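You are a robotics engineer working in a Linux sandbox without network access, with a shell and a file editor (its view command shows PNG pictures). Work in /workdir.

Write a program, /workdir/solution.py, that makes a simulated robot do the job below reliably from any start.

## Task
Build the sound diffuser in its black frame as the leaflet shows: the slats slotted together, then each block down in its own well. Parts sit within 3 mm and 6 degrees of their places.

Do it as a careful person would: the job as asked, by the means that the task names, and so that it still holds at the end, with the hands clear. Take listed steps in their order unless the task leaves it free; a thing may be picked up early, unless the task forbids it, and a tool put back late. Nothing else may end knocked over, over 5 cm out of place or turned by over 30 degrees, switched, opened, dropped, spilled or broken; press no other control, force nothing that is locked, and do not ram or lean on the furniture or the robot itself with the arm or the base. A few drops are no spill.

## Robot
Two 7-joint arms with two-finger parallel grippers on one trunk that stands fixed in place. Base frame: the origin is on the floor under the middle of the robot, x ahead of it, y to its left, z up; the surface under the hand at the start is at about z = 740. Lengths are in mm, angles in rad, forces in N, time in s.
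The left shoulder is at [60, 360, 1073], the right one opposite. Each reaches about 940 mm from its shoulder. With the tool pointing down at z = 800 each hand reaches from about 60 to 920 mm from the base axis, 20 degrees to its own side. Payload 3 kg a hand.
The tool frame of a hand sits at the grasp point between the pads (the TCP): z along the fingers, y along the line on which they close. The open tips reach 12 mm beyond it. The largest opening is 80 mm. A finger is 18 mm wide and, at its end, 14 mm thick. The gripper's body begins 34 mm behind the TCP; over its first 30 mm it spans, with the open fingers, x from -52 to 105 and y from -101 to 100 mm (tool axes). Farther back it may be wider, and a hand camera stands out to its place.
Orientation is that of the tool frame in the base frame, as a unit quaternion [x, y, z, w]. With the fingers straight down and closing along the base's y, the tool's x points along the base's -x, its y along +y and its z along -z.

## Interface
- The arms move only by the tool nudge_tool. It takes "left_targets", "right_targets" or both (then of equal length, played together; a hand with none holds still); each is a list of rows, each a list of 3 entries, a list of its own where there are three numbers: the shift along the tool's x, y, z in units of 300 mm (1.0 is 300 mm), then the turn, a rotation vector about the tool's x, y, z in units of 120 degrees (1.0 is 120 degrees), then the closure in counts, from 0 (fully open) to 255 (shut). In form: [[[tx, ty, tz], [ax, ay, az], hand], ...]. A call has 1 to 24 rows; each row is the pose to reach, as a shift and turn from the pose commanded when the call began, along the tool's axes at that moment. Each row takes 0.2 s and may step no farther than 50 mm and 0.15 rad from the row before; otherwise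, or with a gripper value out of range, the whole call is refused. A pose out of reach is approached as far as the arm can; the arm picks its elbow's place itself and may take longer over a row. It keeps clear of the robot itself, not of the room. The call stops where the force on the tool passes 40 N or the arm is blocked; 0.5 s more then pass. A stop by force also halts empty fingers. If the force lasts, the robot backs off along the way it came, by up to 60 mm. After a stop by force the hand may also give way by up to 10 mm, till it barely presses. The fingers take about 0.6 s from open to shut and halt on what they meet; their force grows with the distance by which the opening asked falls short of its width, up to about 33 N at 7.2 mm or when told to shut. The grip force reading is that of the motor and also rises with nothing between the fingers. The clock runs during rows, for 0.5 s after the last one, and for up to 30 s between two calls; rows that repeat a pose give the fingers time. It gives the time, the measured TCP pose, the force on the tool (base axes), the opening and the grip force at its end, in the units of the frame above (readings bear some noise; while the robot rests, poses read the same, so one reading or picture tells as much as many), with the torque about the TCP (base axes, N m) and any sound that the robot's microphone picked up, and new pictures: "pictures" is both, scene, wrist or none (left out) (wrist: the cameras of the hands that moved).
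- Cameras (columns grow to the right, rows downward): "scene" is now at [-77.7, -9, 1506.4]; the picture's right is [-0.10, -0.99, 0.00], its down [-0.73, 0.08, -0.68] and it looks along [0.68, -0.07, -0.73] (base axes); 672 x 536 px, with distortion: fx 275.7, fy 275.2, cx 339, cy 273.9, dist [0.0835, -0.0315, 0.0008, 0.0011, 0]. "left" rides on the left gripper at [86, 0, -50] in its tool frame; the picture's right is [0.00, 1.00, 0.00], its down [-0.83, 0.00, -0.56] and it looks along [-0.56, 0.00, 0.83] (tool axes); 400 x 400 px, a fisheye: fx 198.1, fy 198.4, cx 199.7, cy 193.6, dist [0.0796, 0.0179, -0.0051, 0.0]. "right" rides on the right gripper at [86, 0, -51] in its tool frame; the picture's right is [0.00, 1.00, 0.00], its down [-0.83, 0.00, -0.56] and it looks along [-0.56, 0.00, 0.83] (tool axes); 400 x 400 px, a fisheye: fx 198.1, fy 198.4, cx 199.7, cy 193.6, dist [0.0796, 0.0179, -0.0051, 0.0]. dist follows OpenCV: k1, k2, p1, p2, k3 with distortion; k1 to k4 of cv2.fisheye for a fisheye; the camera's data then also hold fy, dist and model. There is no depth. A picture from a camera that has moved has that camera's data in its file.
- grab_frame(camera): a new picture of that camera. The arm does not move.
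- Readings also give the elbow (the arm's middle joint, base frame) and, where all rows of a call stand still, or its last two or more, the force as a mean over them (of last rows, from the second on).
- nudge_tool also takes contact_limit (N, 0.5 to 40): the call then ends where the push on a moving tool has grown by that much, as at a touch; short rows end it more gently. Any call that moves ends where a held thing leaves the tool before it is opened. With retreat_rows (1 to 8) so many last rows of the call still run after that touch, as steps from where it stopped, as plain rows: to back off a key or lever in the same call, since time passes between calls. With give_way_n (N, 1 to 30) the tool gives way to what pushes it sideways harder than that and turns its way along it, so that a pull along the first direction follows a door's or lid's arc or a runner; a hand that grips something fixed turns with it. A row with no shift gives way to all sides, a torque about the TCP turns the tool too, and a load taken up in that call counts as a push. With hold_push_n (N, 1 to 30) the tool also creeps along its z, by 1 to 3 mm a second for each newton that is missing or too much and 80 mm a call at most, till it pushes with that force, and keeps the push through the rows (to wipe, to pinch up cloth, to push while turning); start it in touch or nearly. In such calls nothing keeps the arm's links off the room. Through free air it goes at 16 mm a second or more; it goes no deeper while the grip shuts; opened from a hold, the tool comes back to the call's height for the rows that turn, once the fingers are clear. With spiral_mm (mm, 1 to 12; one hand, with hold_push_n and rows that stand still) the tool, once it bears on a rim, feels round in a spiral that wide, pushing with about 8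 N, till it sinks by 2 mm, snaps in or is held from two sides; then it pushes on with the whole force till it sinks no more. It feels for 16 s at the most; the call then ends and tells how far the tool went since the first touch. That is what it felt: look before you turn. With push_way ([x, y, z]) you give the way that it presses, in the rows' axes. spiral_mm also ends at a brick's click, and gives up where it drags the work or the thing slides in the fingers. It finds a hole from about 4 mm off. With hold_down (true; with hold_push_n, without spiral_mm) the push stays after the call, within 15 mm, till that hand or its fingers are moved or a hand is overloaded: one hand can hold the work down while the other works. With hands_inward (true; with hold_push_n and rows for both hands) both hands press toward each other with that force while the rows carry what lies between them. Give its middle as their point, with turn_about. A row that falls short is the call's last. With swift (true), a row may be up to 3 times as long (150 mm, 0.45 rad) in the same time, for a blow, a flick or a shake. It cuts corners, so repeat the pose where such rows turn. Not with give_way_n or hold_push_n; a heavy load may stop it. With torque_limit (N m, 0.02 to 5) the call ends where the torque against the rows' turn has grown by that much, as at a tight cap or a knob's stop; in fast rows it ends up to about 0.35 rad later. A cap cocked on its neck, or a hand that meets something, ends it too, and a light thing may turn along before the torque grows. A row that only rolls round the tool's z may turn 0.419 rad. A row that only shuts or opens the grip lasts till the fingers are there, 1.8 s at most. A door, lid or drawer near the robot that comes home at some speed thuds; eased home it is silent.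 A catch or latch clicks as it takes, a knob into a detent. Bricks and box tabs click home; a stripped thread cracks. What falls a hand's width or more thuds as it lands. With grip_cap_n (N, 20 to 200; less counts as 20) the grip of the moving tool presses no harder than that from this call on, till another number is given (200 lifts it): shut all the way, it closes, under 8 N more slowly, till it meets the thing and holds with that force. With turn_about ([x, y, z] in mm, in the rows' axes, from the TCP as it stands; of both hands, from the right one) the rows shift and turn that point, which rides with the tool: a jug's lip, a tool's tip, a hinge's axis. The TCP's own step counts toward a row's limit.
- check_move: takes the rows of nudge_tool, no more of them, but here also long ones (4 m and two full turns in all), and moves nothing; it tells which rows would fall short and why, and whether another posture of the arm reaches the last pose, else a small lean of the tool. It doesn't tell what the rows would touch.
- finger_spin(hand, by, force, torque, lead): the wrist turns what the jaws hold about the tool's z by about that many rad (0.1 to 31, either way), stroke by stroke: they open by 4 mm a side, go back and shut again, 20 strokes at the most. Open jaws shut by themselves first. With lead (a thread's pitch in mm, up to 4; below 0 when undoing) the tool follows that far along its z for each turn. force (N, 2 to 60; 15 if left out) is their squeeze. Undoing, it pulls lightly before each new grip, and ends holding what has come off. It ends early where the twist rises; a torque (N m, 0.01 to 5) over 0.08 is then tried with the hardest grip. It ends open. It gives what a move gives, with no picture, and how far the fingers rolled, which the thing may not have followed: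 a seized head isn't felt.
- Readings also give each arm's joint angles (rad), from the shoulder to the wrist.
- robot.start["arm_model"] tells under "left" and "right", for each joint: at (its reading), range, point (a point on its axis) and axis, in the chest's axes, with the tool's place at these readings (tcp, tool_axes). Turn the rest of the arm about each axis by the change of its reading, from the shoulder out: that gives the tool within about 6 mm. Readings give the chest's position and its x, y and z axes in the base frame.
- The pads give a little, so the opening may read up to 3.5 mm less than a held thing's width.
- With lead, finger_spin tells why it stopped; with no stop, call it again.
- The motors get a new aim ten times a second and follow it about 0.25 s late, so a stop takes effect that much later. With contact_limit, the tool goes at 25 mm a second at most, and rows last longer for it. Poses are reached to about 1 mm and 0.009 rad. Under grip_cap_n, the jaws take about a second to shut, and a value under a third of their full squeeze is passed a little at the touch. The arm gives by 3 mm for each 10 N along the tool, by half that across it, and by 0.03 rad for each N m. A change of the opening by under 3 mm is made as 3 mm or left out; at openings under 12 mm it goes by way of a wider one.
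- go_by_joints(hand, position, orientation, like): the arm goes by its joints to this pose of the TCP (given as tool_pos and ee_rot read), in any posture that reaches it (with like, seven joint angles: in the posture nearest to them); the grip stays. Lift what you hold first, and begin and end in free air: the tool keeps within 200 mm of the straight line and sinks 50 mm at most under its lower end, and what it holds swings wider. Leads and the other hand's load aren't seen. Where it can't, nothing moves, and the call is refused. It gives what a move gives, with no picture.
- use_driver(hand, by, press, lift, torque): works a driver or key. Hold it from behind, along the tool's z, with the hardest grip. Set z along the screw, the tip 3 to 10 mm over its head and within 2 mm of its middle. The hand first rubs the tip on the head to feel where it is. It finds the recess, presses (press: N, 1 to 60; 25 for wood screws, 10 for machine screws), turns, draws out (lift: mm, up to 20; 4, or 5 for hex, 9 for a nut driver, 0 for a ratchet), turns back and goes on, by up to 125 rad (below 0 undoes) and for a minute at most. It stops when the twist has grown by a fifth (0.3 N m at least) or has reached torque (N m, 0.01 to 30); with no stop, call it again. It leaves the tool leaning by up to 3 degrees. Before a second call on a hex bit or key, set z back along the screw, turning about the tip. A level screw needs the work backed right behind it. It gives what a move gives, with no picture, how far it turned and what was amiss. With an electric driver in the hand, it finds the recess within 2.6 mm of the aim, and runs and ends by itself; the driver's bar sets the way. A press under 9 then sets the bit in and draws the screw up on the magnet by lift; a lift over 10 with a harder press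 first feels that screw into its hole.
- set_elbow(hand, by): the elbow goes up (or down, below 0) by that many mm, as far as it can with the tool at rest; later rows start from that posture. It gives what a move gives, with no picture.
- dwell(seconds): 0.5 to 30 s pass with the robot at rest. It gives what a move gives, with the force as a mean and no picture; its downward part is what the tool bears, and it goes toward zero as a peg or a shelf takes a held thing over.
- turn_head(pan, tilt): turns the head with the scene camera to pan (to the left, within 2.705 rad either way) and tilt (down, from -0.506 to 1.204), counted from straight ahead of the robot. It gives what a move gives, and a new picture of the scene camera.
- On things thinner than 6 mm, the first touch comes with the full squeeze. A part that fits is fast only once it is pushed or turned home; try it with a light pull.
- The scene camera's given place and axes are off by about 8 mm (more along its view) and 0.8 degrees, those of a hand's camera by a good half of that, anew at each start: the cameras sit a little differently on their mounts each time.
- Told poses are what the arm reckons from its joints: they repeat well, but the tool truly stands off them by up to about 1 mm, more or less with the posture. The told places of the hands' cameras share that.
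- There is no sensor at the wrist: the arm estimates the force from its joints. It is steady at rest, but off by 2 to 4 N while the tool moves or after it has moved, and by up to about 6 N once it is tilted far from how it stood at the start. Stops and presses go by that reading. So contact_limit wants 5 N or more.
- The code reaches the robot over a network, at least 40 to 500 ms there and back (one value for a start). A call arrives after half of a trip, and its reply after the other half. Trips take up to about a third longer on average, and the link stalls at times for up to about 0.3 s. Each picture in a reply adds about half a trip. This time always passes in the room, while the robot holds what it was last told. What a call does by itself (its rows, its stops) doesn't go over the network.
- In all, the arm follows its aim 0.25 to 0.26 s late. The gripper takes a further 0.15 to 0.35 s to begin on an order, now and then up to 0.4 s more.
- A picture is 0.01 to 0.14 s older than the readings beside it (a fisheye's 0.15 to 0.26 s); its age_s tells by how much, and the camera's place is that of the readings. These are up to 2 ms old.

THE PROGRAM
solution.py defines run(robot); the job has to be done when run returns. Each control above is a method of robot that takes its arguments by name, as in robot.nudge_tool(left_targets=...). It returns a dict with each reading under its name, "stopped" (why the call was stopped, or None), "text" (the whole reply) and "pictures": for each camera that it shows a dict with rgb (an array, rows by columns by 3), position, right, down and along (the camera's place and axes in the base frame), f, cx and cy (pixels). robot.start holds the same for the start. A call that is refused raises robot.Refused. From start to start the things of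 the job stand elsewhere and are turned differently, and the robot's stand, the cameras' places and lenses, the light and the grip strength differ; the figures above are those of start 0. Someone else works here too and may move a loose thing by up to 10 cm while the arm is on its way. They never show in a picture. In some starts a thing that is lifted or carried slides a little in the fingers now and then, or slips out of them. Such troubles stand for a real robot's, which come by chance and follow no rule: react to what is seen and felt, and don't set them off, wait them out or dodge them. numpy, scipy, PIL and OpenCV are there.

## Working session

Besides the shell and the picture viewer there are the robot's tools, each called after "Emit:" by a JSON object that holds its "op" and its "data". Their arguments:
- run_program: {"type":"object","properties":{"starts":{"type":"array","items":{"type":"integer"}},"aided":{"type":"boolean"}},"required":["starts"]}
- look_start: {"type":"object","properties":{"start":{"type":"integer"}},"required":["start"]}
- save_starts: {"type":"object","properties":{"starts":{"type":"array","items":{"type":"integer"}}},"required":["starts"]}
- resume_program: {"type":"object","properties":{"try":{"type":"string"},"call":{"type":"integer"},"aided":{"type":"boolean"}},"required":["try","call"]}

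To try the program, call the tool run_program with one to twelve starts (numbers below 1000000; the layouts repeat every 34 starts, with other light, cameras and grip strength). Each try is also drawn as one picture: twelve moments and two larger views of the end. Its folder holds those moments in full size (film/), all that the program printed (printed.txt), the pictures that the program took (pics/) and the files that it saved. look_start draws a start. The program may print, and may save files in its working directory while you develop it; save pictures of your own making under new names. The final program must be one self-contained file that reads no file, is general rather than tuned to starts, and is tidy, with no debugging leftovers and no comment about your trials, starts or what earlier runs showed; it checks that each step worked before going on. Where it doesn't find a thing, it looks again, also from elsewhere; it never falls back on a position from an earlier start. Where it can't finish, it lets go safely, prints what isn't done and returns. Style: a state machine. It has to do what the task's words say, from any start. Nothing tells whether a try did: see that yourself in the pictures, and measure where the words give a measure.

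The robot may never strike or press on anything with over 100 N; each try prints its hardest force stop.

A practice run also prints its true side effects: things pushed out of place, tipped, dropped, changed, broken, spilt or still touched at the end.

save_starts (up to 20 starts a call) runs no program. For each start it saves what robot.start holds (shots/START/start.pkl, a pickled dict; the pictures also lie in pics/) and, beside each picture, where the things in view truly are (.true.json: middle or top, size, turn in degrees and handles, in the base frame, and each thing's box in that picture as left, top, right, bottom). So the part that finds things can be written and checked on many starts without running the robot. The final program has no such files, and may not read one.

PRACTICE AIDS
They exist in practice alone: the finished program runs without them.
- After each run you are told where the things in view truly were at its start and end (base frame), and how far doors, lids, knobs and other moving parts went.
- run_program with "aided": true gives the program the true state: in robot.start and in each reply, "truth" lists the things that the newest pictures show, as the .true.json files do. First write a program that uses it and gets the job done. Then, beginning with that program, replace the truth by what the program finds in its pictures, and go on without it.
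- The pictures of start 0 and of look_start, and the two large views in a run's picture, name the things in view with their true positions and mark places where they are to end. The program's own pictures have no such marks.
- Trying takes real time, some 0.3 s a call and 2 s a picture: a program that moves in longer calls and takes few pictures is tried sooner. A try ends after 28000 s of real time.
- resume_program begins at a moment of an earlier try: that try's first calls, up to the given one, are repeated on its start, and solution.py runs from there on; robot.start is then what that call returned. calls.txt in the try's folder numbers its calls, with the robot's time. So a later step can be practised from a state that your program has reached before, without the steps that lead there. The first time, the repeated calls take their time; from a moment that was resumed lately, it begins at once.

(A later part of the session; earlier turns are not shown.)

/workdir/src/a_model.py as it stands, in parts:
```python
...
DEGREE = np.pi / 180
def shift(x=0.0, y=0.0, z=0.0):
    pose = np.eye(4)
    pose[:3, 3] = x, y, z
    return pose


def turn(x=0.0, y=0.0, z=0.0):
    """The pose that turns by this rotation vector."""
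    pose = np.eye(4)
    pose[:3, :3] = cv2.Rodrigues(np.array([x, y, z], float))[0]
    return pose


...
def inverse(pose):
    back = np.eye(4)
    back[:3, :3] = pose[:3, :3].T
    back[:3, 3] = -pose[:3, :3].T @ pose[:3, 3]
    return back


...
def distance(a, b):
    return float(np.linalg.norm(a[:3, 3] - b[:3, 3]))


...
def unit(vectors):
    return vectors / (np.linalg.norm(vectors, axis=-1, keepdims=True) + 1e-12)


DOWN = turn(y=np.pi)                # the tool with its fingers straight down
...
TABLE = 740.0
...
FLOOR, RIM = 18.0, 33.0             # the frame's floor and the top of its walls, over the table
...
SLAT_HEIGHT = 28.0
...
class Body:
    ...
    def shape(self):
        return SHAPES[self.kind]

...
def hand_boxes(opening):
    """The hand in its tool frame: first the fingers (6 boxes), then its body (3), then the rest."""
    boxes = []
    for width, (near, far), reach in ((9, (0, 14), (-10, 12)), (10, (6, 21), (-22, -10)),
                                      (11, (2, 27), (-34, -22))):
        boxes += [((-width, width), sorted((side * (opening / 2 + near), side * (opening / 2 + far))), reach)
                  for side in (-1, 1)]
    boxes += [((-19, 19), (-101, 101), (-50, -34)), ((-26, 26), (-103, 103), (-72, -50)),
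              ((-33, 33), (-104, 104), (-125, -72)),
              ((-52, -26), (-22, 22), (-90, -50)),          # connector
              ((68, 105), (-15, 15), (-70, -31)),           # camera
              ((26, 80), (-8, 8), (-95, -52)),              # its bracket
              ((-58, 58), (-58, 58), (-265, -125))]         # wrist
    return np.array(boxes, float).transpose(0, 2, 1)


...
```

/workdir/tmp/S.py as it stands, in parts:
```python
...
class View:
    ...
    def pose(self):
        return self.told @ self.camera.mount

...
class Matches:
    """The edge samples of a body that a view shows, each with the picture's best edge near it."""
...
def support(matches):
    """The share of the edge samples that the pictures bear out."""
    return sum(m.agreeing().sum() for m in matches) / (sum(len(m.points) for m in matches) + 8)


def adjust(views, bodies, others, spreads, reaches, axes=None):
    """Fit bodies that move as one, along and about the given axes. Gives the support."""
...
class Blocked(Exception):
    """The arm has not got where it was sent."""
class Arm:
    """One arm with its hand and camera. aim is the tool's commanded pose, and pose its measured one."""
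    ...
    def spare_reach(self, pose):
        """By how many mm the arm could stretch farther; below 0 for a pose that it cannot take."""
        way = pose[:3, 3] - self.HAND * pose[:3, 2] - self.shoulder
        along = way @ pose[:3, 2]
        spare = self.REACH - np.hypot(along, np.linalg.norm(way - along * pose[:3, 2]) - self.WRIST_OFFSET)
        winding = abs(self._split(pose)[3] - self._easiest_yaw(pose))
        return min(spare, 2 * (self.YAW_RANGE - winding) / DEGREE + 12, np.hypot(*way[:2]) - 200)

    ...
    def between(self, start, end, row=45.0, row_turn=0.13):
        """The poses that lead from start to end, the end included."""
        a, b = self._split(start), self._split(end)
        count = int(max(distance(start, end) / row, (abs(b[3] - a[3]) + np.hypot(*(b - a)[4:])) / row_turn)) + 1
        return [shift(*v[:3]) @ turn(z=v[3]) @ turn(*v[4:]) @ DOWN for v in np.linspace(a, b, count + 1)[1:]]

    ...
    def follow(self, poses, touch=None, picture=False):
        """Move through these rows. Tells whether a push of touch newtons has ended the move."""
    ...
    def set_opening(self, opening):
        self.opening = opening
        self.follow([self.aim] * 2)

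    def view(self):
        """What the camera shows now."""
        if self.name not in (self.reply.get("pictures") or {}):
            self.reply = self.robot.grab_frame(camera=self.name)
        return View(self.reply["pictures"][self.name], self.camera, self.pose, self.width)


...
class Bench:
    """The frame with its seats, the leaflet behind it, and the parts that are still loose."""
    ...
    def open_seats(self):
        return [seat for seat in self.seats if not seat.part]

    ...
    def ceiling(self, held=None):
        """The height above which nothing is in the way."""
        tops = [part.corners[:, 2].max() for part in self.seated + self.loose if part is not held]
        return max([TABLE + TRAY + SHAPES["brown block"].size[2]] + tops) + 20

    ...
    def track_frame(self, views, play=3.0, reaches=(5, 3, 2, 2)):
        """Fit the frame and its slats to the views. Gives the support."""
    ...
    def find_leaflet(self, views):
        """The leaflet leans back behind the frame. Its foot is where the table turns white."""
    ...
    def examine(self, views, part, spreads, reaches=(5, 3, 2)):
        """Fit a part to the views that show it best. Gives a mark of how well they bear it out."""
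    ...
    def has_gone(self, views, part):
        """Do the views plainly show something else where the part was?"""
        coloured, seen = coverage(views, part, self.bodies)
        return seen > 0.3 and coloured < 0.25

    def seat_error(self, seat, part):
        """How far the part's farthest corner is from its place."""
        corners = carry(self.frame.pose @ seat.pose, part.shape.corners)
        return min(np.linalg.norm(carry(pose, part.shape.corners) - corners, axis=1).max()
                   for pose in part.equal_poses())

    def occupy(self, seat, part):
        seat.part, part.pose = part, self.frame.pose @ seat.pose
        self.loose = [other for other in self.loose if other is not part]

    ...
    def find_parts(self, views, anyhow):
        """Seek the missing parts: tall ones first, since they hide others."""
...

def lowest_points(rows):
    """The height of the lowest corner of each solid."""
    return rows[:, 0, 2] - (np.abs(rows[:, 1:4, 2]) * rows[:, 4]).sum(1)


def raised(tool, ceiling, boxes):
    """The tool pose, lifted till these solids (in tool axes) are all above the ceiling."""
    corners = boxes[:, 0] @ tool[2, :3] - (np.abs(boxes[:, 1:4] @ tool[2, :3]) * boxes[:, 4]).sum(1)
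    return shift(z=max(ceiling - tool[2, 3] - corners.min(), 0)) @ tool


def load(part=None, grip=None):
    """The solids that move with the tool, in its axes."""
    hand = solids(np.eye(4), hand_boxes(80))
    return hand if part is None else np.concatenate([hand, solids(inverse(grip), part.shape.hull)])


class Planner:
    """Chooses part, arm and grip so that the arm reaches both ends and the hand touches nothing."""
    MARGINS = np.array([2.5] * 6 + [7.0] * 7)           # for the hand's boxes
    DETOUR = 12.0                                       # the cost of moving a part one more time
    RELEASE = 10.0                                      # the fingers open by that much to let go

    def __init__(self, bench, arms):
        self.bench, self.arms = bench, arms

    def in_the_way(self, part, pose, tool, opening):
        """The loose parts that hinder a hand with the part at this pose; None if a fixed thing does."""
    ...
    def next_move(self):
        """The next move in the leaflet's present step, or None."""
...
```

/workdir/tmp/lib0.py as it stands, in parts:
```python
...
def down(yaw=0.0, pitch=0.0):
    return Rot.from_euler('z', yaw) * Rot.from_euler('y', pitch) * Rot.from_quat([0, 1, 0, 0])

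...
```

View /workdir/tmp/t.png

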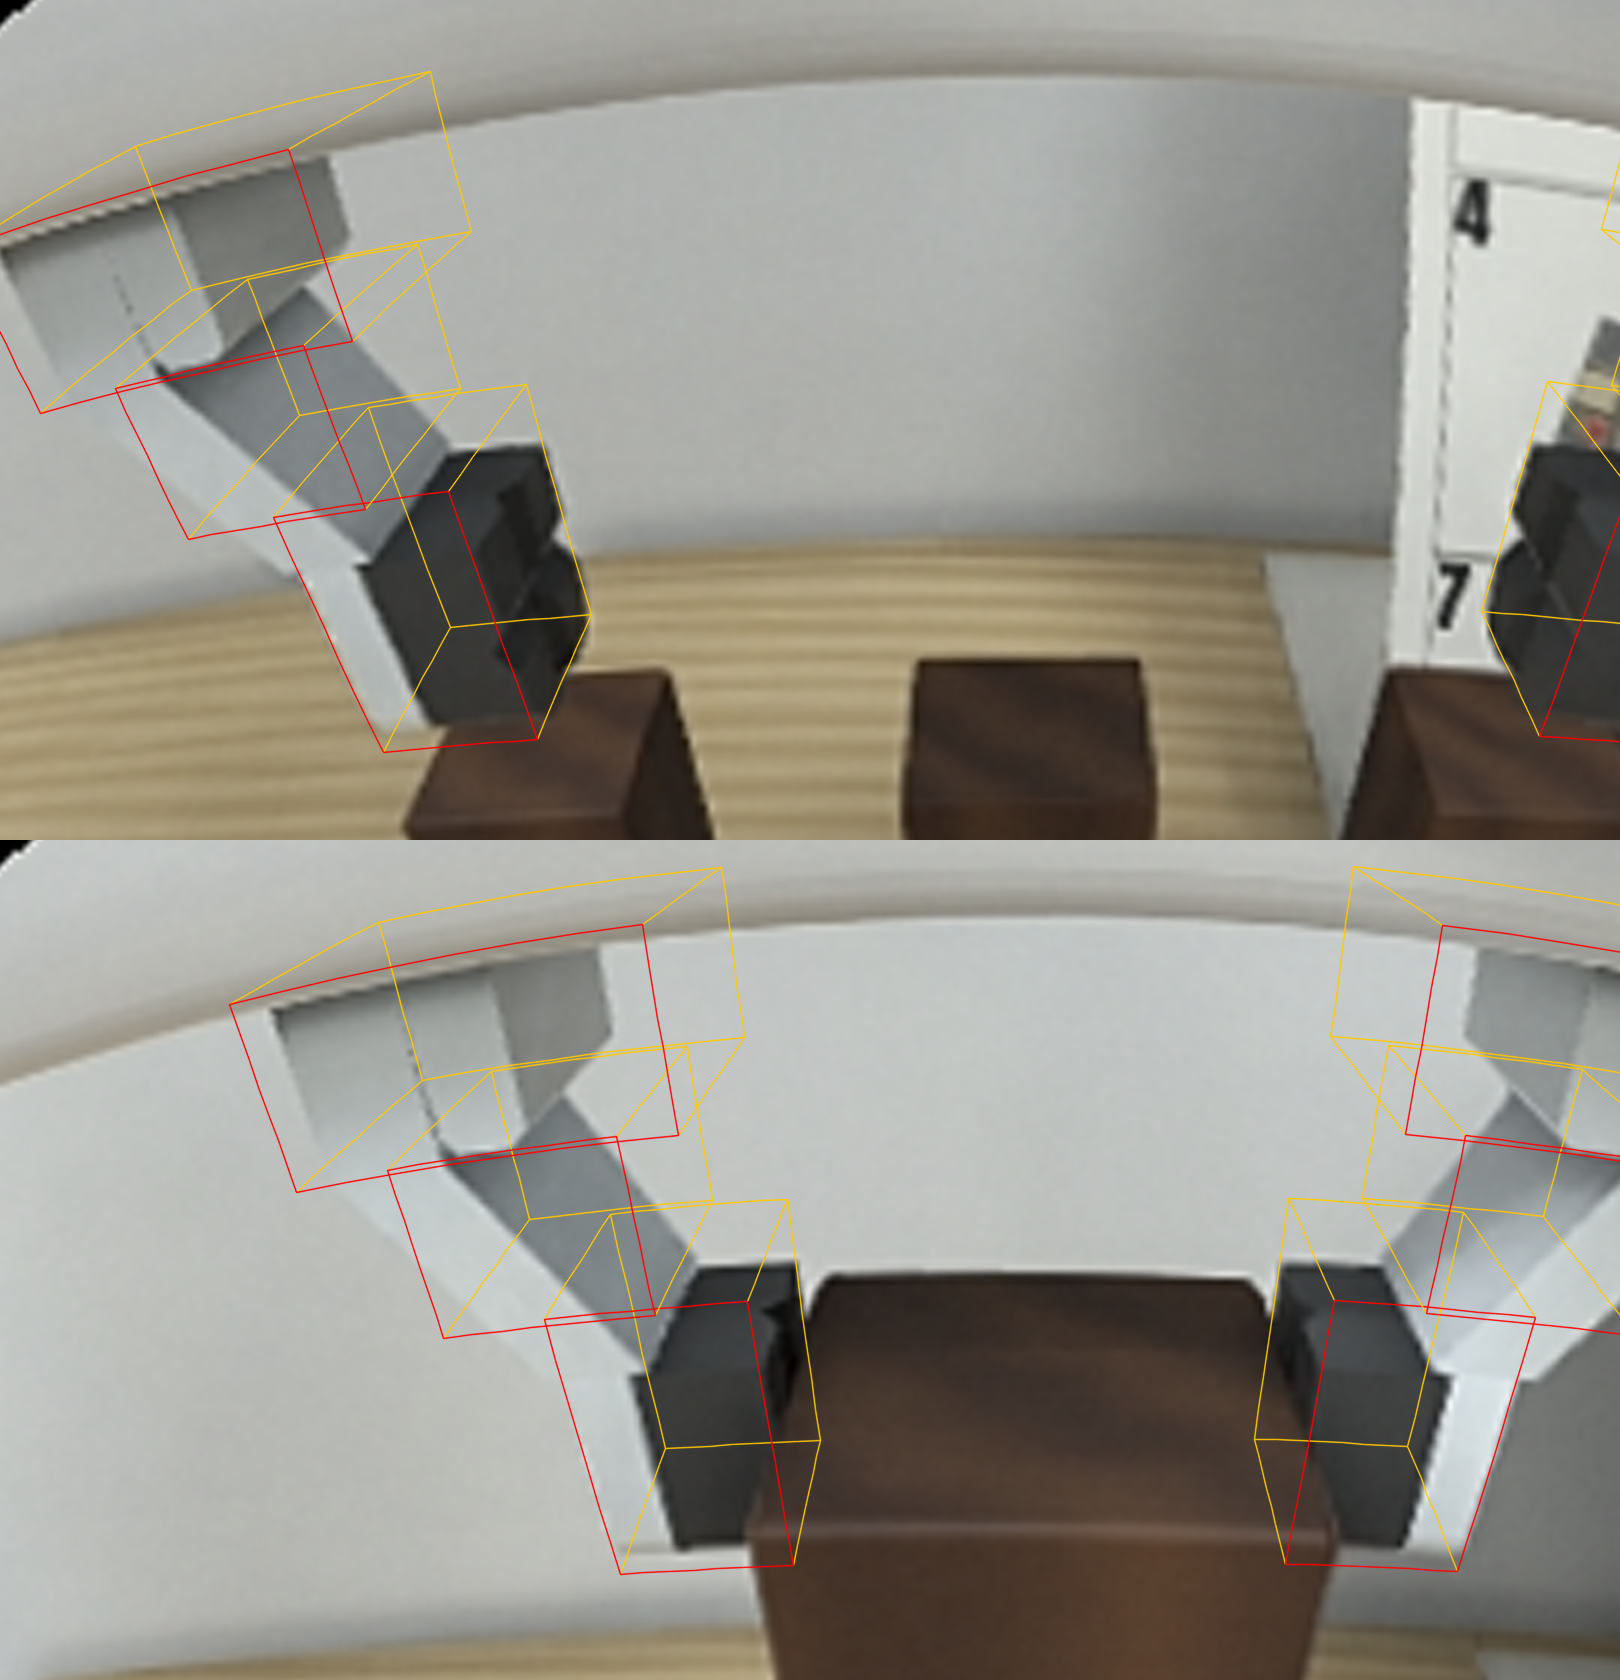

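```bash
cd /workdir; python3 - <<'E'
s=open('src/a_model.py').read()
s=s.replace('''((9, (0, 14), (-10, 12)), (10, (6, 21), (-22, -10)),
                                      (11, (2, 27), (-34, -22)))''','''((9, (0, 14), (-9, 12)), (10, (7, 22), (-23, -9)),
                                      (11, (11, 26), (-34, -23)))''')
open('src/a_model.py','w').write(s)
s=open('src/e_plan.py').read()
s=s.replace("np.array([2.5] * 6 + [7.0] * 7)  ","np.repeat([2.5, 0.5, 7.0], [2, 4, 7])")
open('src/e_plan.py','w').write(s)
E
cat > src/f_job.py <<'E'
# ---------------------------------------------------------------------------------------------
# The job
# ---------------------------------------------------------------------------------------------

class State(Enum):
    FIND_FRAME = auto()     # look for the frame
    CALIBRATE = auto()      # calibrate both hand cameras on it
    SURVEY = auto()         # look for the loose parts
    PLAN = auto()           # choose the next move
    APPROACH = auto()       # go over the part and see that it is still there
    GRASP = auto()
    CARRY = auto()          # bring it over its goal and see how it lies in the fingers
    ALIGN = auto()          # measure part and frame again, just over the seat
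    INSERT = auto()
    SET_DOWN = auto()       # stand the part on the table, or put it back
    RELEASE = auto()
    CHECK = auto()          # see that the part is where it was meant to go
    INSPECT = auto()        # look the finished diffuser over
    RECOVER = auto()        # get clear after something has gone wrong
    FINISH = auto()
    DONE = auto()


class Job:
    """The state machine. Each state is the method of its name, which returns the next state."""
    MOST_TROUBLES = 30
    # Where the cameras look for parts, from the frame's middle toward each arm's side: x, y, yaw.
    ROUNDS = (((-200, 260, 0), (-20, 340, 0), (90, 250, 0)),
              ((-30, 40, 0), (-230, 90, -60), (-40, 210, -90), (90, 110, -30), (30, 420, 50), (-200, 470, 50)))
    # Where a part that has caught on an edge is tried next, in its own axes.
    FEELING = ((0, 0), (0, 0), (0.9, 0.6), (-0.9, -0.6), (-0.9, 0.6), (0.9, -0.6), (0, 1.3), (0, -1.3))

    def __init__(self, robot):
        self.robot = robot
        self.arms = [Arm(robot, "left"), Arm(robot, "right")]
        self.bench = Bench()
        self.planner = Planner(self.bench, self.arms)
        self.move = self.held = None
        self.calibrated = False
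        self.troubles = self.tries = 0

    def run(self):
        state = State.FIND_FRAME
        while state is not State.DONE:
            try:
                state = getattr(self, state.name.lower())()
            except Dropped as error:
                self.held = None
                state = self.trouble(error)
            except (Blocked, self.robot.Refused) as error:
                state = self.trouble(error)

    def trouble(self, what):
        print(f"Trouble: {what}.")
        self.troubles += 1
        return State.RECOVER if self.troubles <= self.MOST_TROUBLES + 3 else State.FINISH

    # -- getting about --

    def above(self, tool):
        """The tool pose, lifted till the hand and its load clear everything."""
        boxes = load(self.held, self.move.grip) if self.held else load()
        return raised(tool, self.bench.ceiling(self.held), boxes)

    def rise(self, arm, picture=False):
        top = self.above(arm.aim)
        if distance(top, arm.aim) > 1 or picture:
            arm.follow(arm.between(arm.aim, top, row=25) + [top] * 3 * picture, picture=picture)

    def travel(self, arm, tool, picture=False):
        """Move to a tool pose, or to the place above it, keeping above everything."""
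        for other in self.arms:
            if other is not arm and distance(other.aim, other.home) > 30:
                self.rise(other)
                other.move(other.home)
        self.rise(arm)
        poses = [self.above(pose) for pose in arm.between(arm.aim, self.above(tool), row=40)]
        arm.follow(poses + poses[-1:] * 3 * picture, picture=picture)

    def look(self, arm, x, y, height, yaw=0.0):
        """A view from over this point, or from as near as the arm gets."""
        tool = shift(x, y, TABLE + height) @ turn(z=yaw * DEGREE) @ DOWN
        for _ in range(40):
            if arm.spare_reach(tool) < 25:
                tool[:2, 3] += 10 * unit((arm.shoulder + (450, 0, 0) - tool[:3, 3])[:2])
        self.travel(arm, tool, picture=True)
        return arm.view()

    def look_near_frame(self, arm, x, y, height, yaw=0.0):
        """As look, but from the frame's middle, and with y and yaw toward the arm's own side."""
        middle = self.bench.frame.pose[:2, 3]
        return self.look(arm, middle[0] + x, middle[1] + arm.side * y, height, arm.side * yaw)

    # -- finding things --

    def find_frame(self):
        self.arms[1].move(self.arms[1].home)
        self.arms[0].move(self.arms[0].home)
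        for (x, y), arm in itertools.product(((640, 0), (540, 120), (680, 260), (480, 350)), self.arms):
            if self.bench.find_frame([self.look(arm, x, arm.side * y, 280)]):
                return State.SURVEY if self.calibrated else State.CALIBRATE
        print("The frame is nowhere to be seen.")
        return State.FINISH

    def calibrate(self):
        for arm in self.arms:
            views = [self.look_near_frame(arm, *place) for place in
                     ((0, 90, 230, 0), (20, 10, 150, 0), (0, -30, 150, -90), (-20, 50, 160, 50))]
            if not self.bench.calibrate(views):
                self.trouble(f"the {arm.name} camera does not show the frame as expected")
                return State.FIND_FRAME if self.troubles < 4 else State.FINISH
        self.bench.find_leaflet(views[:2])
        self.calibrated = True
        return State.SURVEY

    def survey(self):
        bench = self.bench
        bench.loose, bench.views = [], []
        for anyhow, places in enumerate(self.ROUNDS):
            for arm in reversed(self.arms):
                bench.views += [self.look_near_frame(arm, x, y, 250, yaw) for x, y, yaw in places]
            bench.find_parts(bench.views, anyhow)
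            if not bench.missing:
                break
        for seat, part in itertools.product(bench.open_seats, list(bench.loose)):
            if part.kind == seat.kind and bench.seat_error(seat, part) < 3:
                bench.occupy(seat, part)
        return State.PLAN

    # -- moving a part --

    def plan(self):
        if not self.bench.open_seats:
            return State.INSPECT
        self.move, self.tries = self.planner.next_move(), 0
        if self.move is None:
            self.troubles += 7
            return self.trouble(f"no way is seen to place a {self.bench.open_seats[0].kind}")
        self.move.part.pose = self.move.start
        return State.APPROACH

    def approach(self):
        move, bench = self.move, self.bench
        move.arm.opening = move.opening
        self.travel(move.arm, move.start @ move.grip, picture=True)
        views = [move.arm.view()]
        if bench.examine(views, move.part, [4, 4, 1, 0.003, 0.003, 0.05]) < 0.4:
            return self.trouble(f"the {move.part.kind} is not where it was")
        if any(bench.has_gone(views, part) for part in bench.loose if distance(part.pose, move.start) < 220):
            return self.trouble("something has been moved")
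        move.start = move.part.pose
        return State.GRASP

    def grasp(self):
        move, arm = self.move, self.move.arm
        tool = move.start @ move.grip
        before = shift(*30 * (np.array([0, 0, 1]) - tool[2, 1] * tool[:3, 1])) @ tool
        arm.move(self.above(before))
        if arm.move(before, tool, touch=8):
            return self.trouble(f"the hand has met something on its way to the {move.part.kind}")
        arm.set_opening(0)
        if not -3.5 < arm.width - move.part.shape.size[1] < 1.5:
            return self.trouble(f"the fingers have missed the {move.part.kind}")
        self.held = move.part
        return State.CARRY

    def measure(self):
        """Fit the held part, and the frame if it is to go there, to the hand's present picture."""
        move, bench = self.move, self.bench
        views = [move.arm.view()]
        move.grip = bench.find_grip(views, self.held, move.grip)
        if move.seat:
            if bench.track_frame(views) < 0.45 and not bench.find_frame(views):
                raise Blocked("the frame is not where it was")
            move.goal = bench.frame.pose @ move.seat.pose

    def carry(self):
        move = self.move
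        self.travel(move.arm, move.goal @ move.grip, picture=True)
        self.measure()
        return State.ALIGN if move.seat else State.SET_DOWN

    def align(self):
        move, arm = self.move, self.move.arm
        hover = shift(z=entry_height(self.held) + 6) @ move.goal @ move.grip
        if arm.aim[2, 3] > hover[2, 3] + 1:
            arm.move(shift(z=arm.aim[2, 3] - hover[2, 3]) @ hover)
            if arm.move(hover, touch=8):
                return self.trouble(f"something is in the way of the {self.held.kind}")
        arm.move(hover, picture=True)
        self.measure()
        return State.INSERT

    def insert(self):
        move, arm = self.move, self.move.arm
        goal = move.goal @ shift(*self.FEELING[self.tries])

        def height():
            return (arm.pose @ inverse(move.grip))[2, 3] - goal[2, 3]

        way = [goal @ pose @ move.grip for pose in way_in(self.held, move.grip)]
        arm.move(way[0])
        stopped = arm.move(*way[1:], row=2.0, touch=14 if self.held.is_slat else 8)
        if not stopped or height() < entry_height(self.held) - 5:
            arm.move(shift(z=-3) @ goal @ move.grip, row=3.0, touch=22)
            if height() < 2:
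                return State.RELEASE
        self.tries += 1
        if self.tries == len(self.FEELING):
            return self.trouble(f"the {self.held.kind} does not go in")
        arm.move(shift(z=max(entry_height(self.held) + 5 - height(), 0)) @ arm.aim, row=10)
        return State.ALIGN

    def set_down(self):
        move, arm = self.move, self.move.arm
        tool = move.goal @ move.grip
        self.travel(arm, tool)
        if not arm.move(shift(z=10) @ tool, touch=8):
            arm.move(shift(z=-3) @ tool, row=2.0, touch=6)
        if arm.pose[2, 3] > tool[2, 3] + 6 and move.goal is not move.start:
            return self.trouble(f"there is no room for the {self.held.kind}")
        return State.RELEASE

    def release(self):
        move, arm = self.move, self.move.arm
        move.part.pose, self.held = move.goal, None
        arm.set_opening(move.part.shape.size[1] + Planner.RELEASE)
        self.rise(arm, picture=True)
        return State.CHECK

    def check(self):
        move, bench = self.move, self.bench
        views = [move.arm.view()]
        if not move.seat:
            if bench.examine(views, move.part, [4, 4, 1, 0.003, 0.003, 0.05]) < 0.4:
                return self.trouble(f"the {move.part.kind} does not stand where it was set down")
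            return State.PLAN
        bench.occupy(move.seat, move.part)
        bench.track_frame(views)
        if not bench.confirm(views, move.seat):
            return self.trouble(f"the {move.part.kind} does not sit right")
        print(f"Placed: {move.seat.name}.")
        return State.PLAN

    # -- ending --

    def recover(self):
        if self.held:
            if self.move.goal is self.move.start:
                return State.RELEASE
            self.move.goal, self.move.seat = self.move.start, None
            return State.SET_DOWN
        for arm in self.arms:
            if arm.opening == 0:
                arm.set_opening(self.move.opening)
            self.rise(arm)
        if self.troubles >= self.MOST_TROUBLES:
            return State.FINISH
        return State.SURVEY if self.calibrated else State.FIND_FRAME

    def inspect(self):
        bench = self.bench
        arm = self.arms[0 if bench.frame.pose[1, 3] > 0 else 1]
        views = [self.look_near_frame(arm, 0, y, 220, yaw) for y, yaw in ((60, 0), (-40, 0), (-30, -90))]
        if bench.track_frame(views) < 0.45:
            bench.find_frame(views)
        if all([bench.confirm(views, seat) for seat in bench.seats if not seat.part.is_slat]):
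            return State.FINISH
        return self.trouble("not every part sits right")

    def finish(self):
        for arm in self.arms:
            try:
                if arm.opening == 0:
                    arm.set_opening(self.move.opening)
                    self.held = None
                self.rise(arm)
                arm.move(arm.home)
            except (Dropped, Blocked, self.robot.Refused) as error:
                print(f"The {arm.name} hand is not parked: {error}.")
        undone = [seat.name for seat in self.bench.open_seats]
        print("Not done: " + "; ".join(undone) + "." if undone else "The diffuser is built.")
        return State.DONE


def run(robot):
    Job(robot).run()
E
python3 - <<'E'
s=open('/workdir/src/e_plan.py').read()
s=s.replace('''def lowest_points(''','''def entry_height(part):
    """How high over its seat a part first meets the frame or the slats."""
    return RIM - FLOOR if part.kind == "long slat" else SLAT_HEIGHT


def way_in(part, grip):
    """The poses, in the seat's axes, by which a part gets between the walls that then guide it.

    A slat has next to no play lengthwise. So the end under the camera dips into its notch first,
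    a little short of the notch's back, and slides up to it; then the other end comes down.
    """
    hover = entry_height(part) + 4
    if not part.is_slat:
        return [shift(z=hover), shift(z=hover - 12)]
    length, side = part.shape.size[0], np.sign(grip[0, 0])
    corner = shift(side * length / 2, 0, -SLAT_HEIGHT / 2)
    inside = RIM - FLOOR - 4
    return [corner @ shift(side * outward, 0, height) @ turn(y=side * rise / length) @ inverse(corner)
            for outward, height, rise in ((-2, hover, 12), (-2, inside, 12), (1, inside, 12), (1, inside, 0),
                                          (0, inside - 3, 0))]


def lowest_points(''')
open('/workdir/src/e_plan.py','w').write(s)
s=open('/workdir/src/d_bench.py').read()
s=s.replace('''    def occupy(self''','''    def find_grip(self, views, part, grip):
        """How the held part lies in the fingers: it may have slid down or swung between them."""
        tool, best = views[0].tool, (0.35, grip)
        for slide, swing in ((0, 0), (6, 0), (0, 0.15), (0, -0.15), (6, 0.3), (6, -0.3)):
            part.pose = shift(z=-slide) @ tool @ turn(y=swing) @ inverse(grip)
            found = adjust(views, [part], self.bodies, [3, 1, 3, 0.005, 0.04, 0.005], (10, 6, 3, 2, 2), tool)
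            if found > best[0]:
                best = found + 0.03, inverse(part.pose) @ tool
            if found > 0.65:
                break
        part.pose = tool @ inverse(best[1])
        return best[1]

    def confirm(self, views, seat):
        """Does the seat's part sit right? If not, it counts as loose again."""
        part = seat.part
        mark = self.examine(views, part, [1, 1, 3, 0.02, 0.02, 0.02])
        if mark > 0.3 and self.seat_error(seat, part) < 3:
            self.occupy(seat, part)
            return True
        seat.part = None
        return False

    def occupy(self''')
open('/workdir/src/d_bench.py','w').write(s)
E
cat > tmp/dev.py <<'E'


# ======================= development add-on (not part of the final file) =======================
import pickle as _pk, time as _tm
np.set_printoptions(suppress=True, precision=2, linewidth=200)
_LOG = []
def _p(*a): _LOG.append(' '.join(str(x) for x in a))
def _sh(T): return f"{T[:3,3].round(1)}{Rotation.from_matrix(T[:3,:3]).as_euler('xyz',degrees=True).round(1)}"
def _wrap(cls, name, after):
    f = getattr(cls, name)
    def g(s, *a, **k):
        pre = [x.pose.copy() for x in a if isinstance(x, Body)]
        r = f(s, *a, **k); after(s, a, k, r, pre); return r
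    setattr(cls, name, g)
class _Rec:
    def __init__(s, r): s._r = r; s.start = r.start; s.Refused = r.Refused; s.calls = []; s.t = 0
    def __getattr__(s, n):
        def g(**k):
            try: o = getattr(s._r, n)(**k)
            except s._r.Refused as e:
                s.calls.append((n, k, str(e))); _p('REFUSED', n, e); raise
            c = dict(o); c.pop('truth', None)
            if c.get('pictures'): c['pictures'] = {h: {kk: vv for kk, vv in p.items() if kk != 'rgb'} for h, p in c['pictures'].items()}
            s.calls.append((n, k, c)); s.t = o.get('time_s', s.t)
            if n == 'check_move' and 'fall short' in o['text']: _p('   check', o['text'][:300])
            return o
        return g
def _hooks(rob):
    _wrap(Bench, 'track_frame', lambda s, a, k, r, p: _p('   frame', round(r, 2), _sh(s.frame.pose)))
    _wrap(Bench, 'calibrate', lambda s, a, k, r, p: _p('   mount', r, _sh(a[0][0].camera.mount), _sh(s.frame.pose)))
    _wrap(Bench, 'find_leaflet', lambda s, a, k, r, p: _p('   leaflet', s.leaflet and _sh(s.leaflet.pose)))
    _wrap(Bench, 'find_parts', lambda s, a, k, r, p: _p('   parts', *[f'\n      {b.kind} {_sh(b.pose)} {getattr(b,"mark",0):.2f}' for b in s.loose], '\n      missing', dict(s.missing)))
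    def ex(s, a, k, r, p):
        a[1].mark = r
        if len(a[0]) <= 3: _p('   examine', a[1].kind, round(r, 2), 'moved', _sh(inverse(p[0]) @ a[1].pose))
    _wrap(Bench, 'examine', ex)
    _wrap(Bench, 'find_grip', lambda s, a, k, r, p: _p('   grip', round(support([Matches(a[0][0], a[1], s.bodies, 2)]), 2), 'part moved in tool', _sh(inverse(r) @ a[2])))
    def fo(s, a, k, r, p):
        if len(a) > 1 and a[1] or k.get('touch'):
            _p('   touch', a[1] if len(a) > 1 else k.get('touch'), 'STOP' if r else 'free', 'short of end', (s.pose[:3, 3] - a[0][-1][:3, 3]).round(1), 'F', s.reply[s.name + '_contact_force'], 'T', s.reply[s.name + '_torque'])
    _wrap(Arm, 'follow', fo)
    for st in State:
        n = st.name.lower()
        if hasattr(Job, n):
            def mk(n, f):
                def g(s):
                    t = _tm.process_time(); _p(f'#{len(rob.calls)} t{rob.t:.0f}', n.upper()); r = f(s); t = _tm.process_time() - t
                    if t > 3: _p(f'   cpu {t:.0f}')
                    m = s.move
                    if n == 'plan' and m and r is State.APPROACH:
                        _p('==', m.arm.name, m.seat.name if m.seat else 'aside ' + m.part.kind, 'from', _sh(m.start), 'to', _sh(m.goal), 'grip', _sh(m.grip @ DOWN), 'cost', round(m.cost, 1), 'open', m.opening)
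                    if n == 'insert': _p('   end at', _sh(inverse(m.goal) @ m.arm.pose @ inverse(m.grip)), 'tries', s.tries)
                    if n == 'grasp': _p('   width', m.arm.width)
                    return r
                return g
            setattr(Job, n, mk(n, getattr(Job, n)))
    _wrap(Job, 'trouble', lambda s, a, k, r, p: _p('!!! TROUBLE', a[0]))
def run(robot):
    rob = _Rec(robot); _hooks(rob)
    import builtins
    g = globals(); g['print'] = lambda *a: builtins.print(*a) if not str(a[0]).startswith('Placed') else None
    try: Job(rob).run()
    finally:
        open('log.txt', 'w').write('\n'.join(_LOG) + '\n')
        st = dict(robot.start); st.pop('pictures', None); st.pop('truth', None)
        _pk.dump((st, rob.calls), open('calls.pkl', 'wb'))
E
cat > tmp/build.sh <<'E'
cd /workdir; cat src/[a-f]_*.py > tmp/S.py
if [ "$1" = clean ]; then cp tmp/S.py solution.py; else cat tmp/S.py tmp/dev.py > solution.py; fi
python3 -c "import ast;ast.parse(open('solution.py').read())"; python3 -m pyflakes tmp/S.py 2>/dev/null; wc -l solution.py
E
sh tmp/build.sh; python3 tmp/t4.py 0 3 1
```

```text
1411 solution.py
0 (610, -40) 1 8s Lb>[351  61] Lly-90 Lly-90 Ls Ls Lsy-180 Ls Rwy90 Rwy90 Rw Rw Roy90 Ro Roy90 Ro Rgy180 Rgy90 Rg Lb Lb Lb
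3 (660, 60) 1 9s Lb>[401 161]/5 Lly-90 Lly-90 Ls Ls Ls Ls/5 Lwy-90 Rw Rw Rw Ro Ro/10 Roy90 Ro Rg/25 Rgy90 Rg Lb Lb/5 Lb/10
1 (610, -140) 1 8s Lb>[351 -39] Lly-90 Lly-90 Ls Lsy-180 Ls Rs/10 Rwy90 Rw Rw Rwy90 Ro Ro Roy90 Ro Rgy180 Rgy90 Rg Rb Lb Lb/10
```

Emit:
{"op": "run_program", "data": {"starts": [0]}}

```text
start 0: the program ran to its end; ended at 1242 s after 552 calls; force stops 0; side effects: none; picture: runs/009_start0/film.png
truly, at the start (base frame, mm): long slat middle [684.0, 255.0, 758.0], turned -90.0 degrees; long slat middle [720.0, 255.0, 758.0], turned -90.0 degrees; short slat middle [540.0, 255.0, 758.0], turned -90.0 degrees; short slat middle [576.0, 255.0, 758.0], turned -90.0 degrees; short slat middle [612.0, 255.0, 758.0], turned -90.0 degrees; short slat middle [648.0, 255.0, 758.0], turned -90.0 degrees; white wooden block middle [565.0, -387.0, 766.0], turned -91.0 degrees; white wooden block middle [400.0, -272.0, 762.0], turned -42.0 degrees; white wooden block middle [495.0, -251.0, 762.0], turned 53.0 degrees; white wooden block middle [635.0, -389.0, 766.0], turned -91.0 degrees; orange wooden block middle [636.0, -319.0, 776.0], turned -91.0 degrees; orange wooden block middle [637.0, -249.0, 776.0], turned -91.0 degrees; orange wooden block middle [705.0, -390.0, 776.0], turned -91.0 degrees; orange wooden block middle [706.0, -320.0, 776.0], turned -91.0 degrees; green wooden block middle [707.0, -250.0, 786.0], turned -91.0 degrees; green wooden block middle [775.0, -392.0, 786.0], turned -91.0 degrees
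truly, at the end (base frame, mm): long slat middle [632.0, -41.0, 772.0], turned -90.0 degrees; long slat middle [586.0, -41.0, 772.0], turned -90.0 degrees; short slat middle [609.0, 27.0, 772.0], turned 0.0 degrees; short slat middle [609.0, -18.0, 772.0], turned 0.0 degrees; short slat middle [609.0, -63.0, 772.0], turned 0.0 degrees; short slat middle [609.0, -108.0, 772.0], turned 0.0 degrees; white wooden block middle [564.0, 49.0, 780.0], turned 0.0 degrees; white wooden block middle [564.0, -40.0, 780.0], turned 90.0 degrees; white wooden block middle [609.0, -131.0, 780.0], turned -90.0 degrees; orange wooden block middle [655.0, -86.0, 790.0], turned -90.0 degrees; orange wooden block middle [609.0, 50.0, 790.0], turned -90.0 degrees; orange wooden block middle [565.0, 5.0, 790.0], turned -90.0 degrees; orange wooden block middle [564.0, -130.0, 790.0], turned -90.0 degrees; green wooden block middle [654.0, 50.0, 800.0], turned -90.0 degrees; green wooden block middle [655.0, -131.0, 800.0], turned -90.0 degrees; green wooden block middle [609.0, -86.0, 800.0], turned -90.0 degrees
Trouble: no way is seen to place a white block.
Trouble: the white block is not where it was.
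Trouble: the part has slipped from the fingers.
Trouble: no way is seen to place a brown block.
Trouble: the frame is not where it was.
The diffuser is built.
```

```bash
cd /workdir; ls runs/009_start0; wc runs/009_start0/log.txt; head -150 runs/009_start0/log.txt | cut -c1-190
```

```text
calls.pkl
calls.txt
film
film.png
log.txt
pics
printed.txt
solution.py
  733  9374 49114 runs/009_start0/log.txt
#0 t0 FIND_FRAME
   frame 0.91 [611.1 -43.  746.9][-0.  -0.   0.1]
   frame 0.32 [ 610.3 -143.9  740. ][ 0.   0.  -2.9]
#3 t9 CALIBRATE
   mount True [ 1.8 -0.5  6.4][0.5 0.2 0.4] [611.6 -39.2 740. ][ 0.   0.  -0.2]
   mount True [-1.5 -3.1 -2. ][-0.2  0.7 -0.1] [609.6 -40.4 740. ][ 0.   0.  -0.1]
   leaflet [833.6 -49.9 740. ][ 0.  28.  -0.1]
#12 t42 SURVEY
   parts 
      brown block [789.  254.8 794.6][-0. -0.  0.] 0.84 
      brown block [789.7 174.3 793.3][-0.  -0.  -0.7] 0.90 
      brown block [788.4 334.5 794.7][-0.  -0.  -1.1] 0.88 
      green block [ 776.  -322.8  784.3][ 0.  -0.  -1.3] 0.88 
      green block [ 707.5 -250.7  784.3][-0.  -0.  -1.7] 0.89 
      green block [ 774.1 -393.   784.5][-0.  -0.  -2.2] 0.88 
      orange block [ 635.5 -319.6  774.9][-0. -0. -1.] 0.85 
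      orange block [ 637.2 -249.4  775.1][-0.  -0.  -1.7] 0.85 
      orange block [ 706.  -321.   774.6][ 0.  -0.  -2.4] 0.80 
      orange block [ 704.6 -391.2  774.3][-0.  -0.  -1.7] 0.85 
      white block [ 564.  -388.1  764.3][-0. -0. -1.] 0.83 
      white block [ 634.1 -389.5  764.6][ 0.  -0.  -1.1] 0.78 
      long slat [685.8 255.1 757. ][ 0.  -0.  89.9] 0.92 
      long slat [721.4 255.  757.7][-0.   0.  89.9] 0.91 
      short slat [613.6 255.  756.4][ 0.  -0.  89.9] 0.86 
      short slat [541.6 255.9 756.7][ 0.  -0.  89.9] 0.86 
      short slat [649.4 254.9 757.3][ 0.  -0.  89.9] 0.89 
      short slat [577.6 255.3 757.4][-0.  -0.  89.8] 0.90 
      white block [ 398.9 -272.1  760. ][-0.   0.  46.5] 0.48 
      missing {'white block': 1}
   parts 
      brown block [789.5 255.2 794.3][-0.2 -0.6 -0.4] 0.85 
      brown block [789.3 174.9 794.4][-0.2 -0.6 -0.2] 0.84 
      brown block [789.  334.8 795. ][-0.  -1.  -0.7] 0.94 
      green block [ 776.2 -322.6  783.7][ 0.1 -0.8 -1.2] 0.95 
      green block [ 707.6 -250.7  783.5][-0.  -0.4 -1.6] 0.91 
      green block [ 774.1 -392.7  784.7][-0.3 -0.4 -1.5] 0.92 
      orange block [ 635.6 -319.7  773.9][-0.9 -0.3 -1.4] 0.85 
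      orange block [ 637.  -249.3  774. ][-0.  -0.6 -1.2] 0.84 
      orange block [ 706.2 -320.9  773.8][ 0.  -0.5 -1.6] 0.81 
      orange block [ 704.7 -391.   773.7][ 0.  -0.6 -1.5] 0.84 
      white block [ 564.3 -387.7  763.6][ 0.5 -1.  -1.2] 0.94 
      white block [ 634.6 -389.6  763.4][-0.3 -1.3 -1.3] 0.86 
      long slat [685.6 255.5 756.6][-0.2 -0.1 89.9] 0.92 
      long slat [722.5 255.6 755.1][-0.9 -0.2 89.9] 0.92 
      short slat [613.5 255.4 755.3][ 0.1 -0.4 89.8] 0.85 
      short slat [541.5 256.1 757. ][ 0.5 -0.3 89.8] 0.75 
      short slat [649.5 255.2 756.2][ 0.7 -1.1 90. ] 0.90 
      short slat [577.7 255.8 757. ][-0.2 -0.2 89.8] 0.90 
      white block [ 398.7 -272.3  760. ][-0.6  0.2 47.3] 0.50 
      missing {'white block': 1}
   cpu 20
#33 t116 PLAN
   check left hand would fall short: row 4, 5, 6, 7, 8, 9, 10 (row 4: joint 7 at its end (1 is at the shoulder); short by 19.0 mm and 1.274 rad; another posture of the arm reaches the last p
== left aside brown block from [789.5 255.2 794.3][-0.2 -0.6 -0.4] to [390.4  60.4 792.5][ 0.   0.  -0.1] grip [ 0.   0.  42.5][ 0. -0.  0.] cost 0.5 open 58.0
#35 t116 APPROACH
   examine brown block 0.92 moved [0.2 0.5 0.1][ 0.   0.1 -0.1]
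#36 t129 GRASP
   touch 8 free short of end [ 0.2 -0.1  0.2] F [-0.6, 0.9, 0.1] T [0.09, -0.05, 0.08]
   width 38.0
#39 t135 CARRY
   grip 0.9 part moved in tool [ 0.5 -0.2 -1.1][ 0.2 -0.  -0. ]
#41 t141 SET_DOWN
   touch 8 free short of end [ 0.1 -0.2  0.5] F [0.6, -0.2, -0.8] T [0.04, 0.04, 0.07]
   touch 6 STOP short of end [ 0.2 -0.3  1.5] F [0.8, 1.4, 0.3] T [-0.06, 0.06, 0.02]
#44 t150 RELEASE
#46 t153 CHECK
   examine brown block 0.92 moved [-0.3 -0.6 -1.6][-0.  -0.   0.2]
#46 t153 PLAN
== left long slat, row 1 from [685.6 255.5 756.6][-0.2 -0.1 89.9] to [632.1 -40.4 772. ][ 0.   0.  89.9] grip [0. 0. 9.][  0.  -0. 180.] cost 0.4 open 25.0
#47 t153 APPROACH
   examine long slat 0.94 moved [ 0.   0.2 -0.5][ 0.   0.  -0.1]
#48 t158 GRASP
   touch 8 free short of end [ 0.3 -0.4 -1.2] F [-0.1, 1.5, 1.6] T [-0.07, 0.0, 0.05]
   width 4.5
#51 t166 CARRY
   grip 0.85 part moved in tool [ 1.3  1.4 -2.5][ 0.  -0.   0.2]
   frame 0.88 [611.9 -39.3 740.3][ 0.   0.  -0.2]
#53 t171 ALIGN
   touch 8 free short of end [-0.2  0.3 -0.4] F [0.1, -0.2, -0.5] T [0.08, -0.08, 0.03]
   grip 0.89 part moved in tool [ 0.2 -0.   0.2][ 0.  -0.   0.1]
   frame 0.82 [611.9 -39.7 740.2][-0.  -0.1 -0.2]
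#56 t178 INSERT
   touch 14 free short of end [-0.3  0.2 -0.2] F [1.2, 2.4, 0.6] T [-0.11, 0.1, -0.03]
   touch 22 free short of end [0.5 0.5 2. ] F [-1.1, 5.0, 5.2] T [0.0, 0.1, -0.05]
   end at [ 0.5 -0.5 -1. ][-0.2  0.1 -0. ] tries 0
#59 t185 RELEASE
#61 t189 CHECK
   frame 0.87 [612.  -39.6 740.3][ 0.   0.1 -0.3]
   examine long slat 0.93 moved [ 0.4 -0.  -0.8][ 0.2 -0.1 -0. ]
#61 t189 PLAN
== left long slat, row 2 from [722.5 255.6 755.1][-0.9 -0.2 89.9] to [589.5 -39.5 772.4][ 0.1 -0.  89.7] grip [0. 0. 9.][  0.  -0. 180.] cost 0.5 open 25.0
#62 t189 APPROACH
   examine long slat 0.94 moved [-0.2  0.5 -0.1][ 0.1  0.  -0.2]
#63 t193 GRASP
   touch 8 free short of end [-0.3  0.2  0.1] F [0.0, 0.2, 0.5] T [0.12, 0.07, 0.13]
   width 4.5
#66 t201 CARRY
   grip 0.89 part moved in tool [ 1.   1.1 -1.6][0.  0.5 0.2]
   frame 0.89 [611.3 -39.7 740.1][0.  0.  0.3]
#68 t206 ALIGN
   touch 8 free short of end [ 0.3 -0.  -0.1] F [0.0, 0.0, -0.3] T [0.2, -0.04, 0.12]
   grip 0.89 part moved in tool [-0.4  0.4 -0.3][-0.   0.1  0.1]
   frame 0.86 [611.9 -40.3 740.3][-0.  -0.1 -0.2]
#71 t214 INSERT
   touch 14 free short of end [0.4 0.6 0.6] F [-0.1, 4.7, 1.1] T [-0.2, 0.05, 0.04]
   touch 22 free short of end [0.9 0.4 2.4] F [-1.5, 5.3, 6.0] T [0.05, 0.12, -0.1]
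   end at [ 0.4 -0.8 -0.6][ 0.1 -0.1 -0.1] tries 0
#74 t220 RELEASE
#76 t224 CHECK
   frame 0.89 [611.7 -39.8 739.9][ 0.   0.  -0.2]
   examine long slat 0.94 moved [-0.6 -0.1 -1.8][-0.   0.2  0. ]
#76 t224 PLAN
== left short slat, column 1 from [541.5 256.1 757. ][ -0.5   0.3 -90.2] to [612.   27.7 772. ][ 0.   0.  -0.2] grip [0. 0. 9.][ 0. -0.  0.] cost 0.7 open 25.0
#77 t224 APPROACH
   examine short slat 0.91 moved [ 0.9 -0.1  0. ][ 0.   0.  -0.1]
#78 t228 GRASP
   touch 8 free short of end [-0.2  0.  -0.1] F [0.0, 0.8, 1.3] T [-0.03, -0.11, 0.1]
   width 4.5
#81 t236 CARRY
   grip 0.86 part moved in tool [-1.3  0.3  0.4][ 0.  -0.2  0.3]
   frame 0.9 [611.5 -39.2 739.9][-0.   0.  -0.2]
#83 t242 ALIGN
   touch 8 free short of end [ 0.4 -0.4  0.5] F [0.1, 0.5, 0.6] T [0.04, 0.02, 0.02]
   grip 0.86 part moved in tool [ 0.2  0.  -0.2][ 0.  0. -0.]
   frame 0.84 [612.  -39.  739.7][ 0.  -0.1 -0.2]
#86 t249 INSERT
   touch 14 free short of end [ 0.3 -0.3 -0.2] F [-0.2, 1.1, 0.5] T [-0.02, -0.01, -0.08]
   touch 22 free short of end [-0.1 -0.2  2.5] F [-0.7, 2.1, 5.9] T [0.02, 0.05, -0.02]
   end at [-0.1 -0.2 -0.5][-0.3  0.2  0.1] tries 0
#89 t257 RELEASE
#91 t261 CHECK
   frame 0.91 [611.4 -39.1 739.7][-0.1 -0.  -0.1]
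   examine short slat 0.88 moved [-0.1  0.1  2.5][-0.  -0.2 -0. ]
#91 t261 PLAN
   check left hand would fall short: row 6, 7 (row 6: joint 7 at its end (1 is at the shoulder); short by 24.0 mm and 0.96 rad; another posture of the arm reaches the last pose)
== left short slat, column 2 from [577.7 255.8 757. ][  0.2   0.2 -90.2] to [611.4 -16.6 771.7][-0.1 -0.  -0.1] grip [0. 0. 9.][ 0. -0.  0.] cost 0.8 open 25.0
#93 t261 APPROACH
   examine short slat 0.91 moved [ 0.5 -0.  -0.1][-0.   0.  -0.1]
#94 t266 GRASP
   touch 8 free short of end [0.2 0.1 0.8] F [0.1, 0.4, 1.5] T [0.13, -0.01, 0.07]
   width 4.5
#97 t274 CARRY
   grip 0.83 part moved in tool [-1.6  0.4  0.3][0.  0.  0.3]
   frame 0.89 [611.6 -38.8 739.7][-0.1  0.  -0.2]
#99 t280 ALIGN
   touch 8 free short of end [-0.  -0.2 -0.1] F [-0.5, 0.6, -0.8] T [-0.02, -0.04, 0.07]
   grip 0.85 part moved in tool [ 0.2  0.3 -0. ][ 0.  -0.1 -0. ]
   frame 0.83 [611.9 -38.5 739.3][-0.  -0.  -0.2]
#102 t287 INSERT
   touch 14 free short of end [ 0.5 -0.  -0.3] F [0.2, 0.9, 0.5] T [-0.2, -0.03, -0.04]
```

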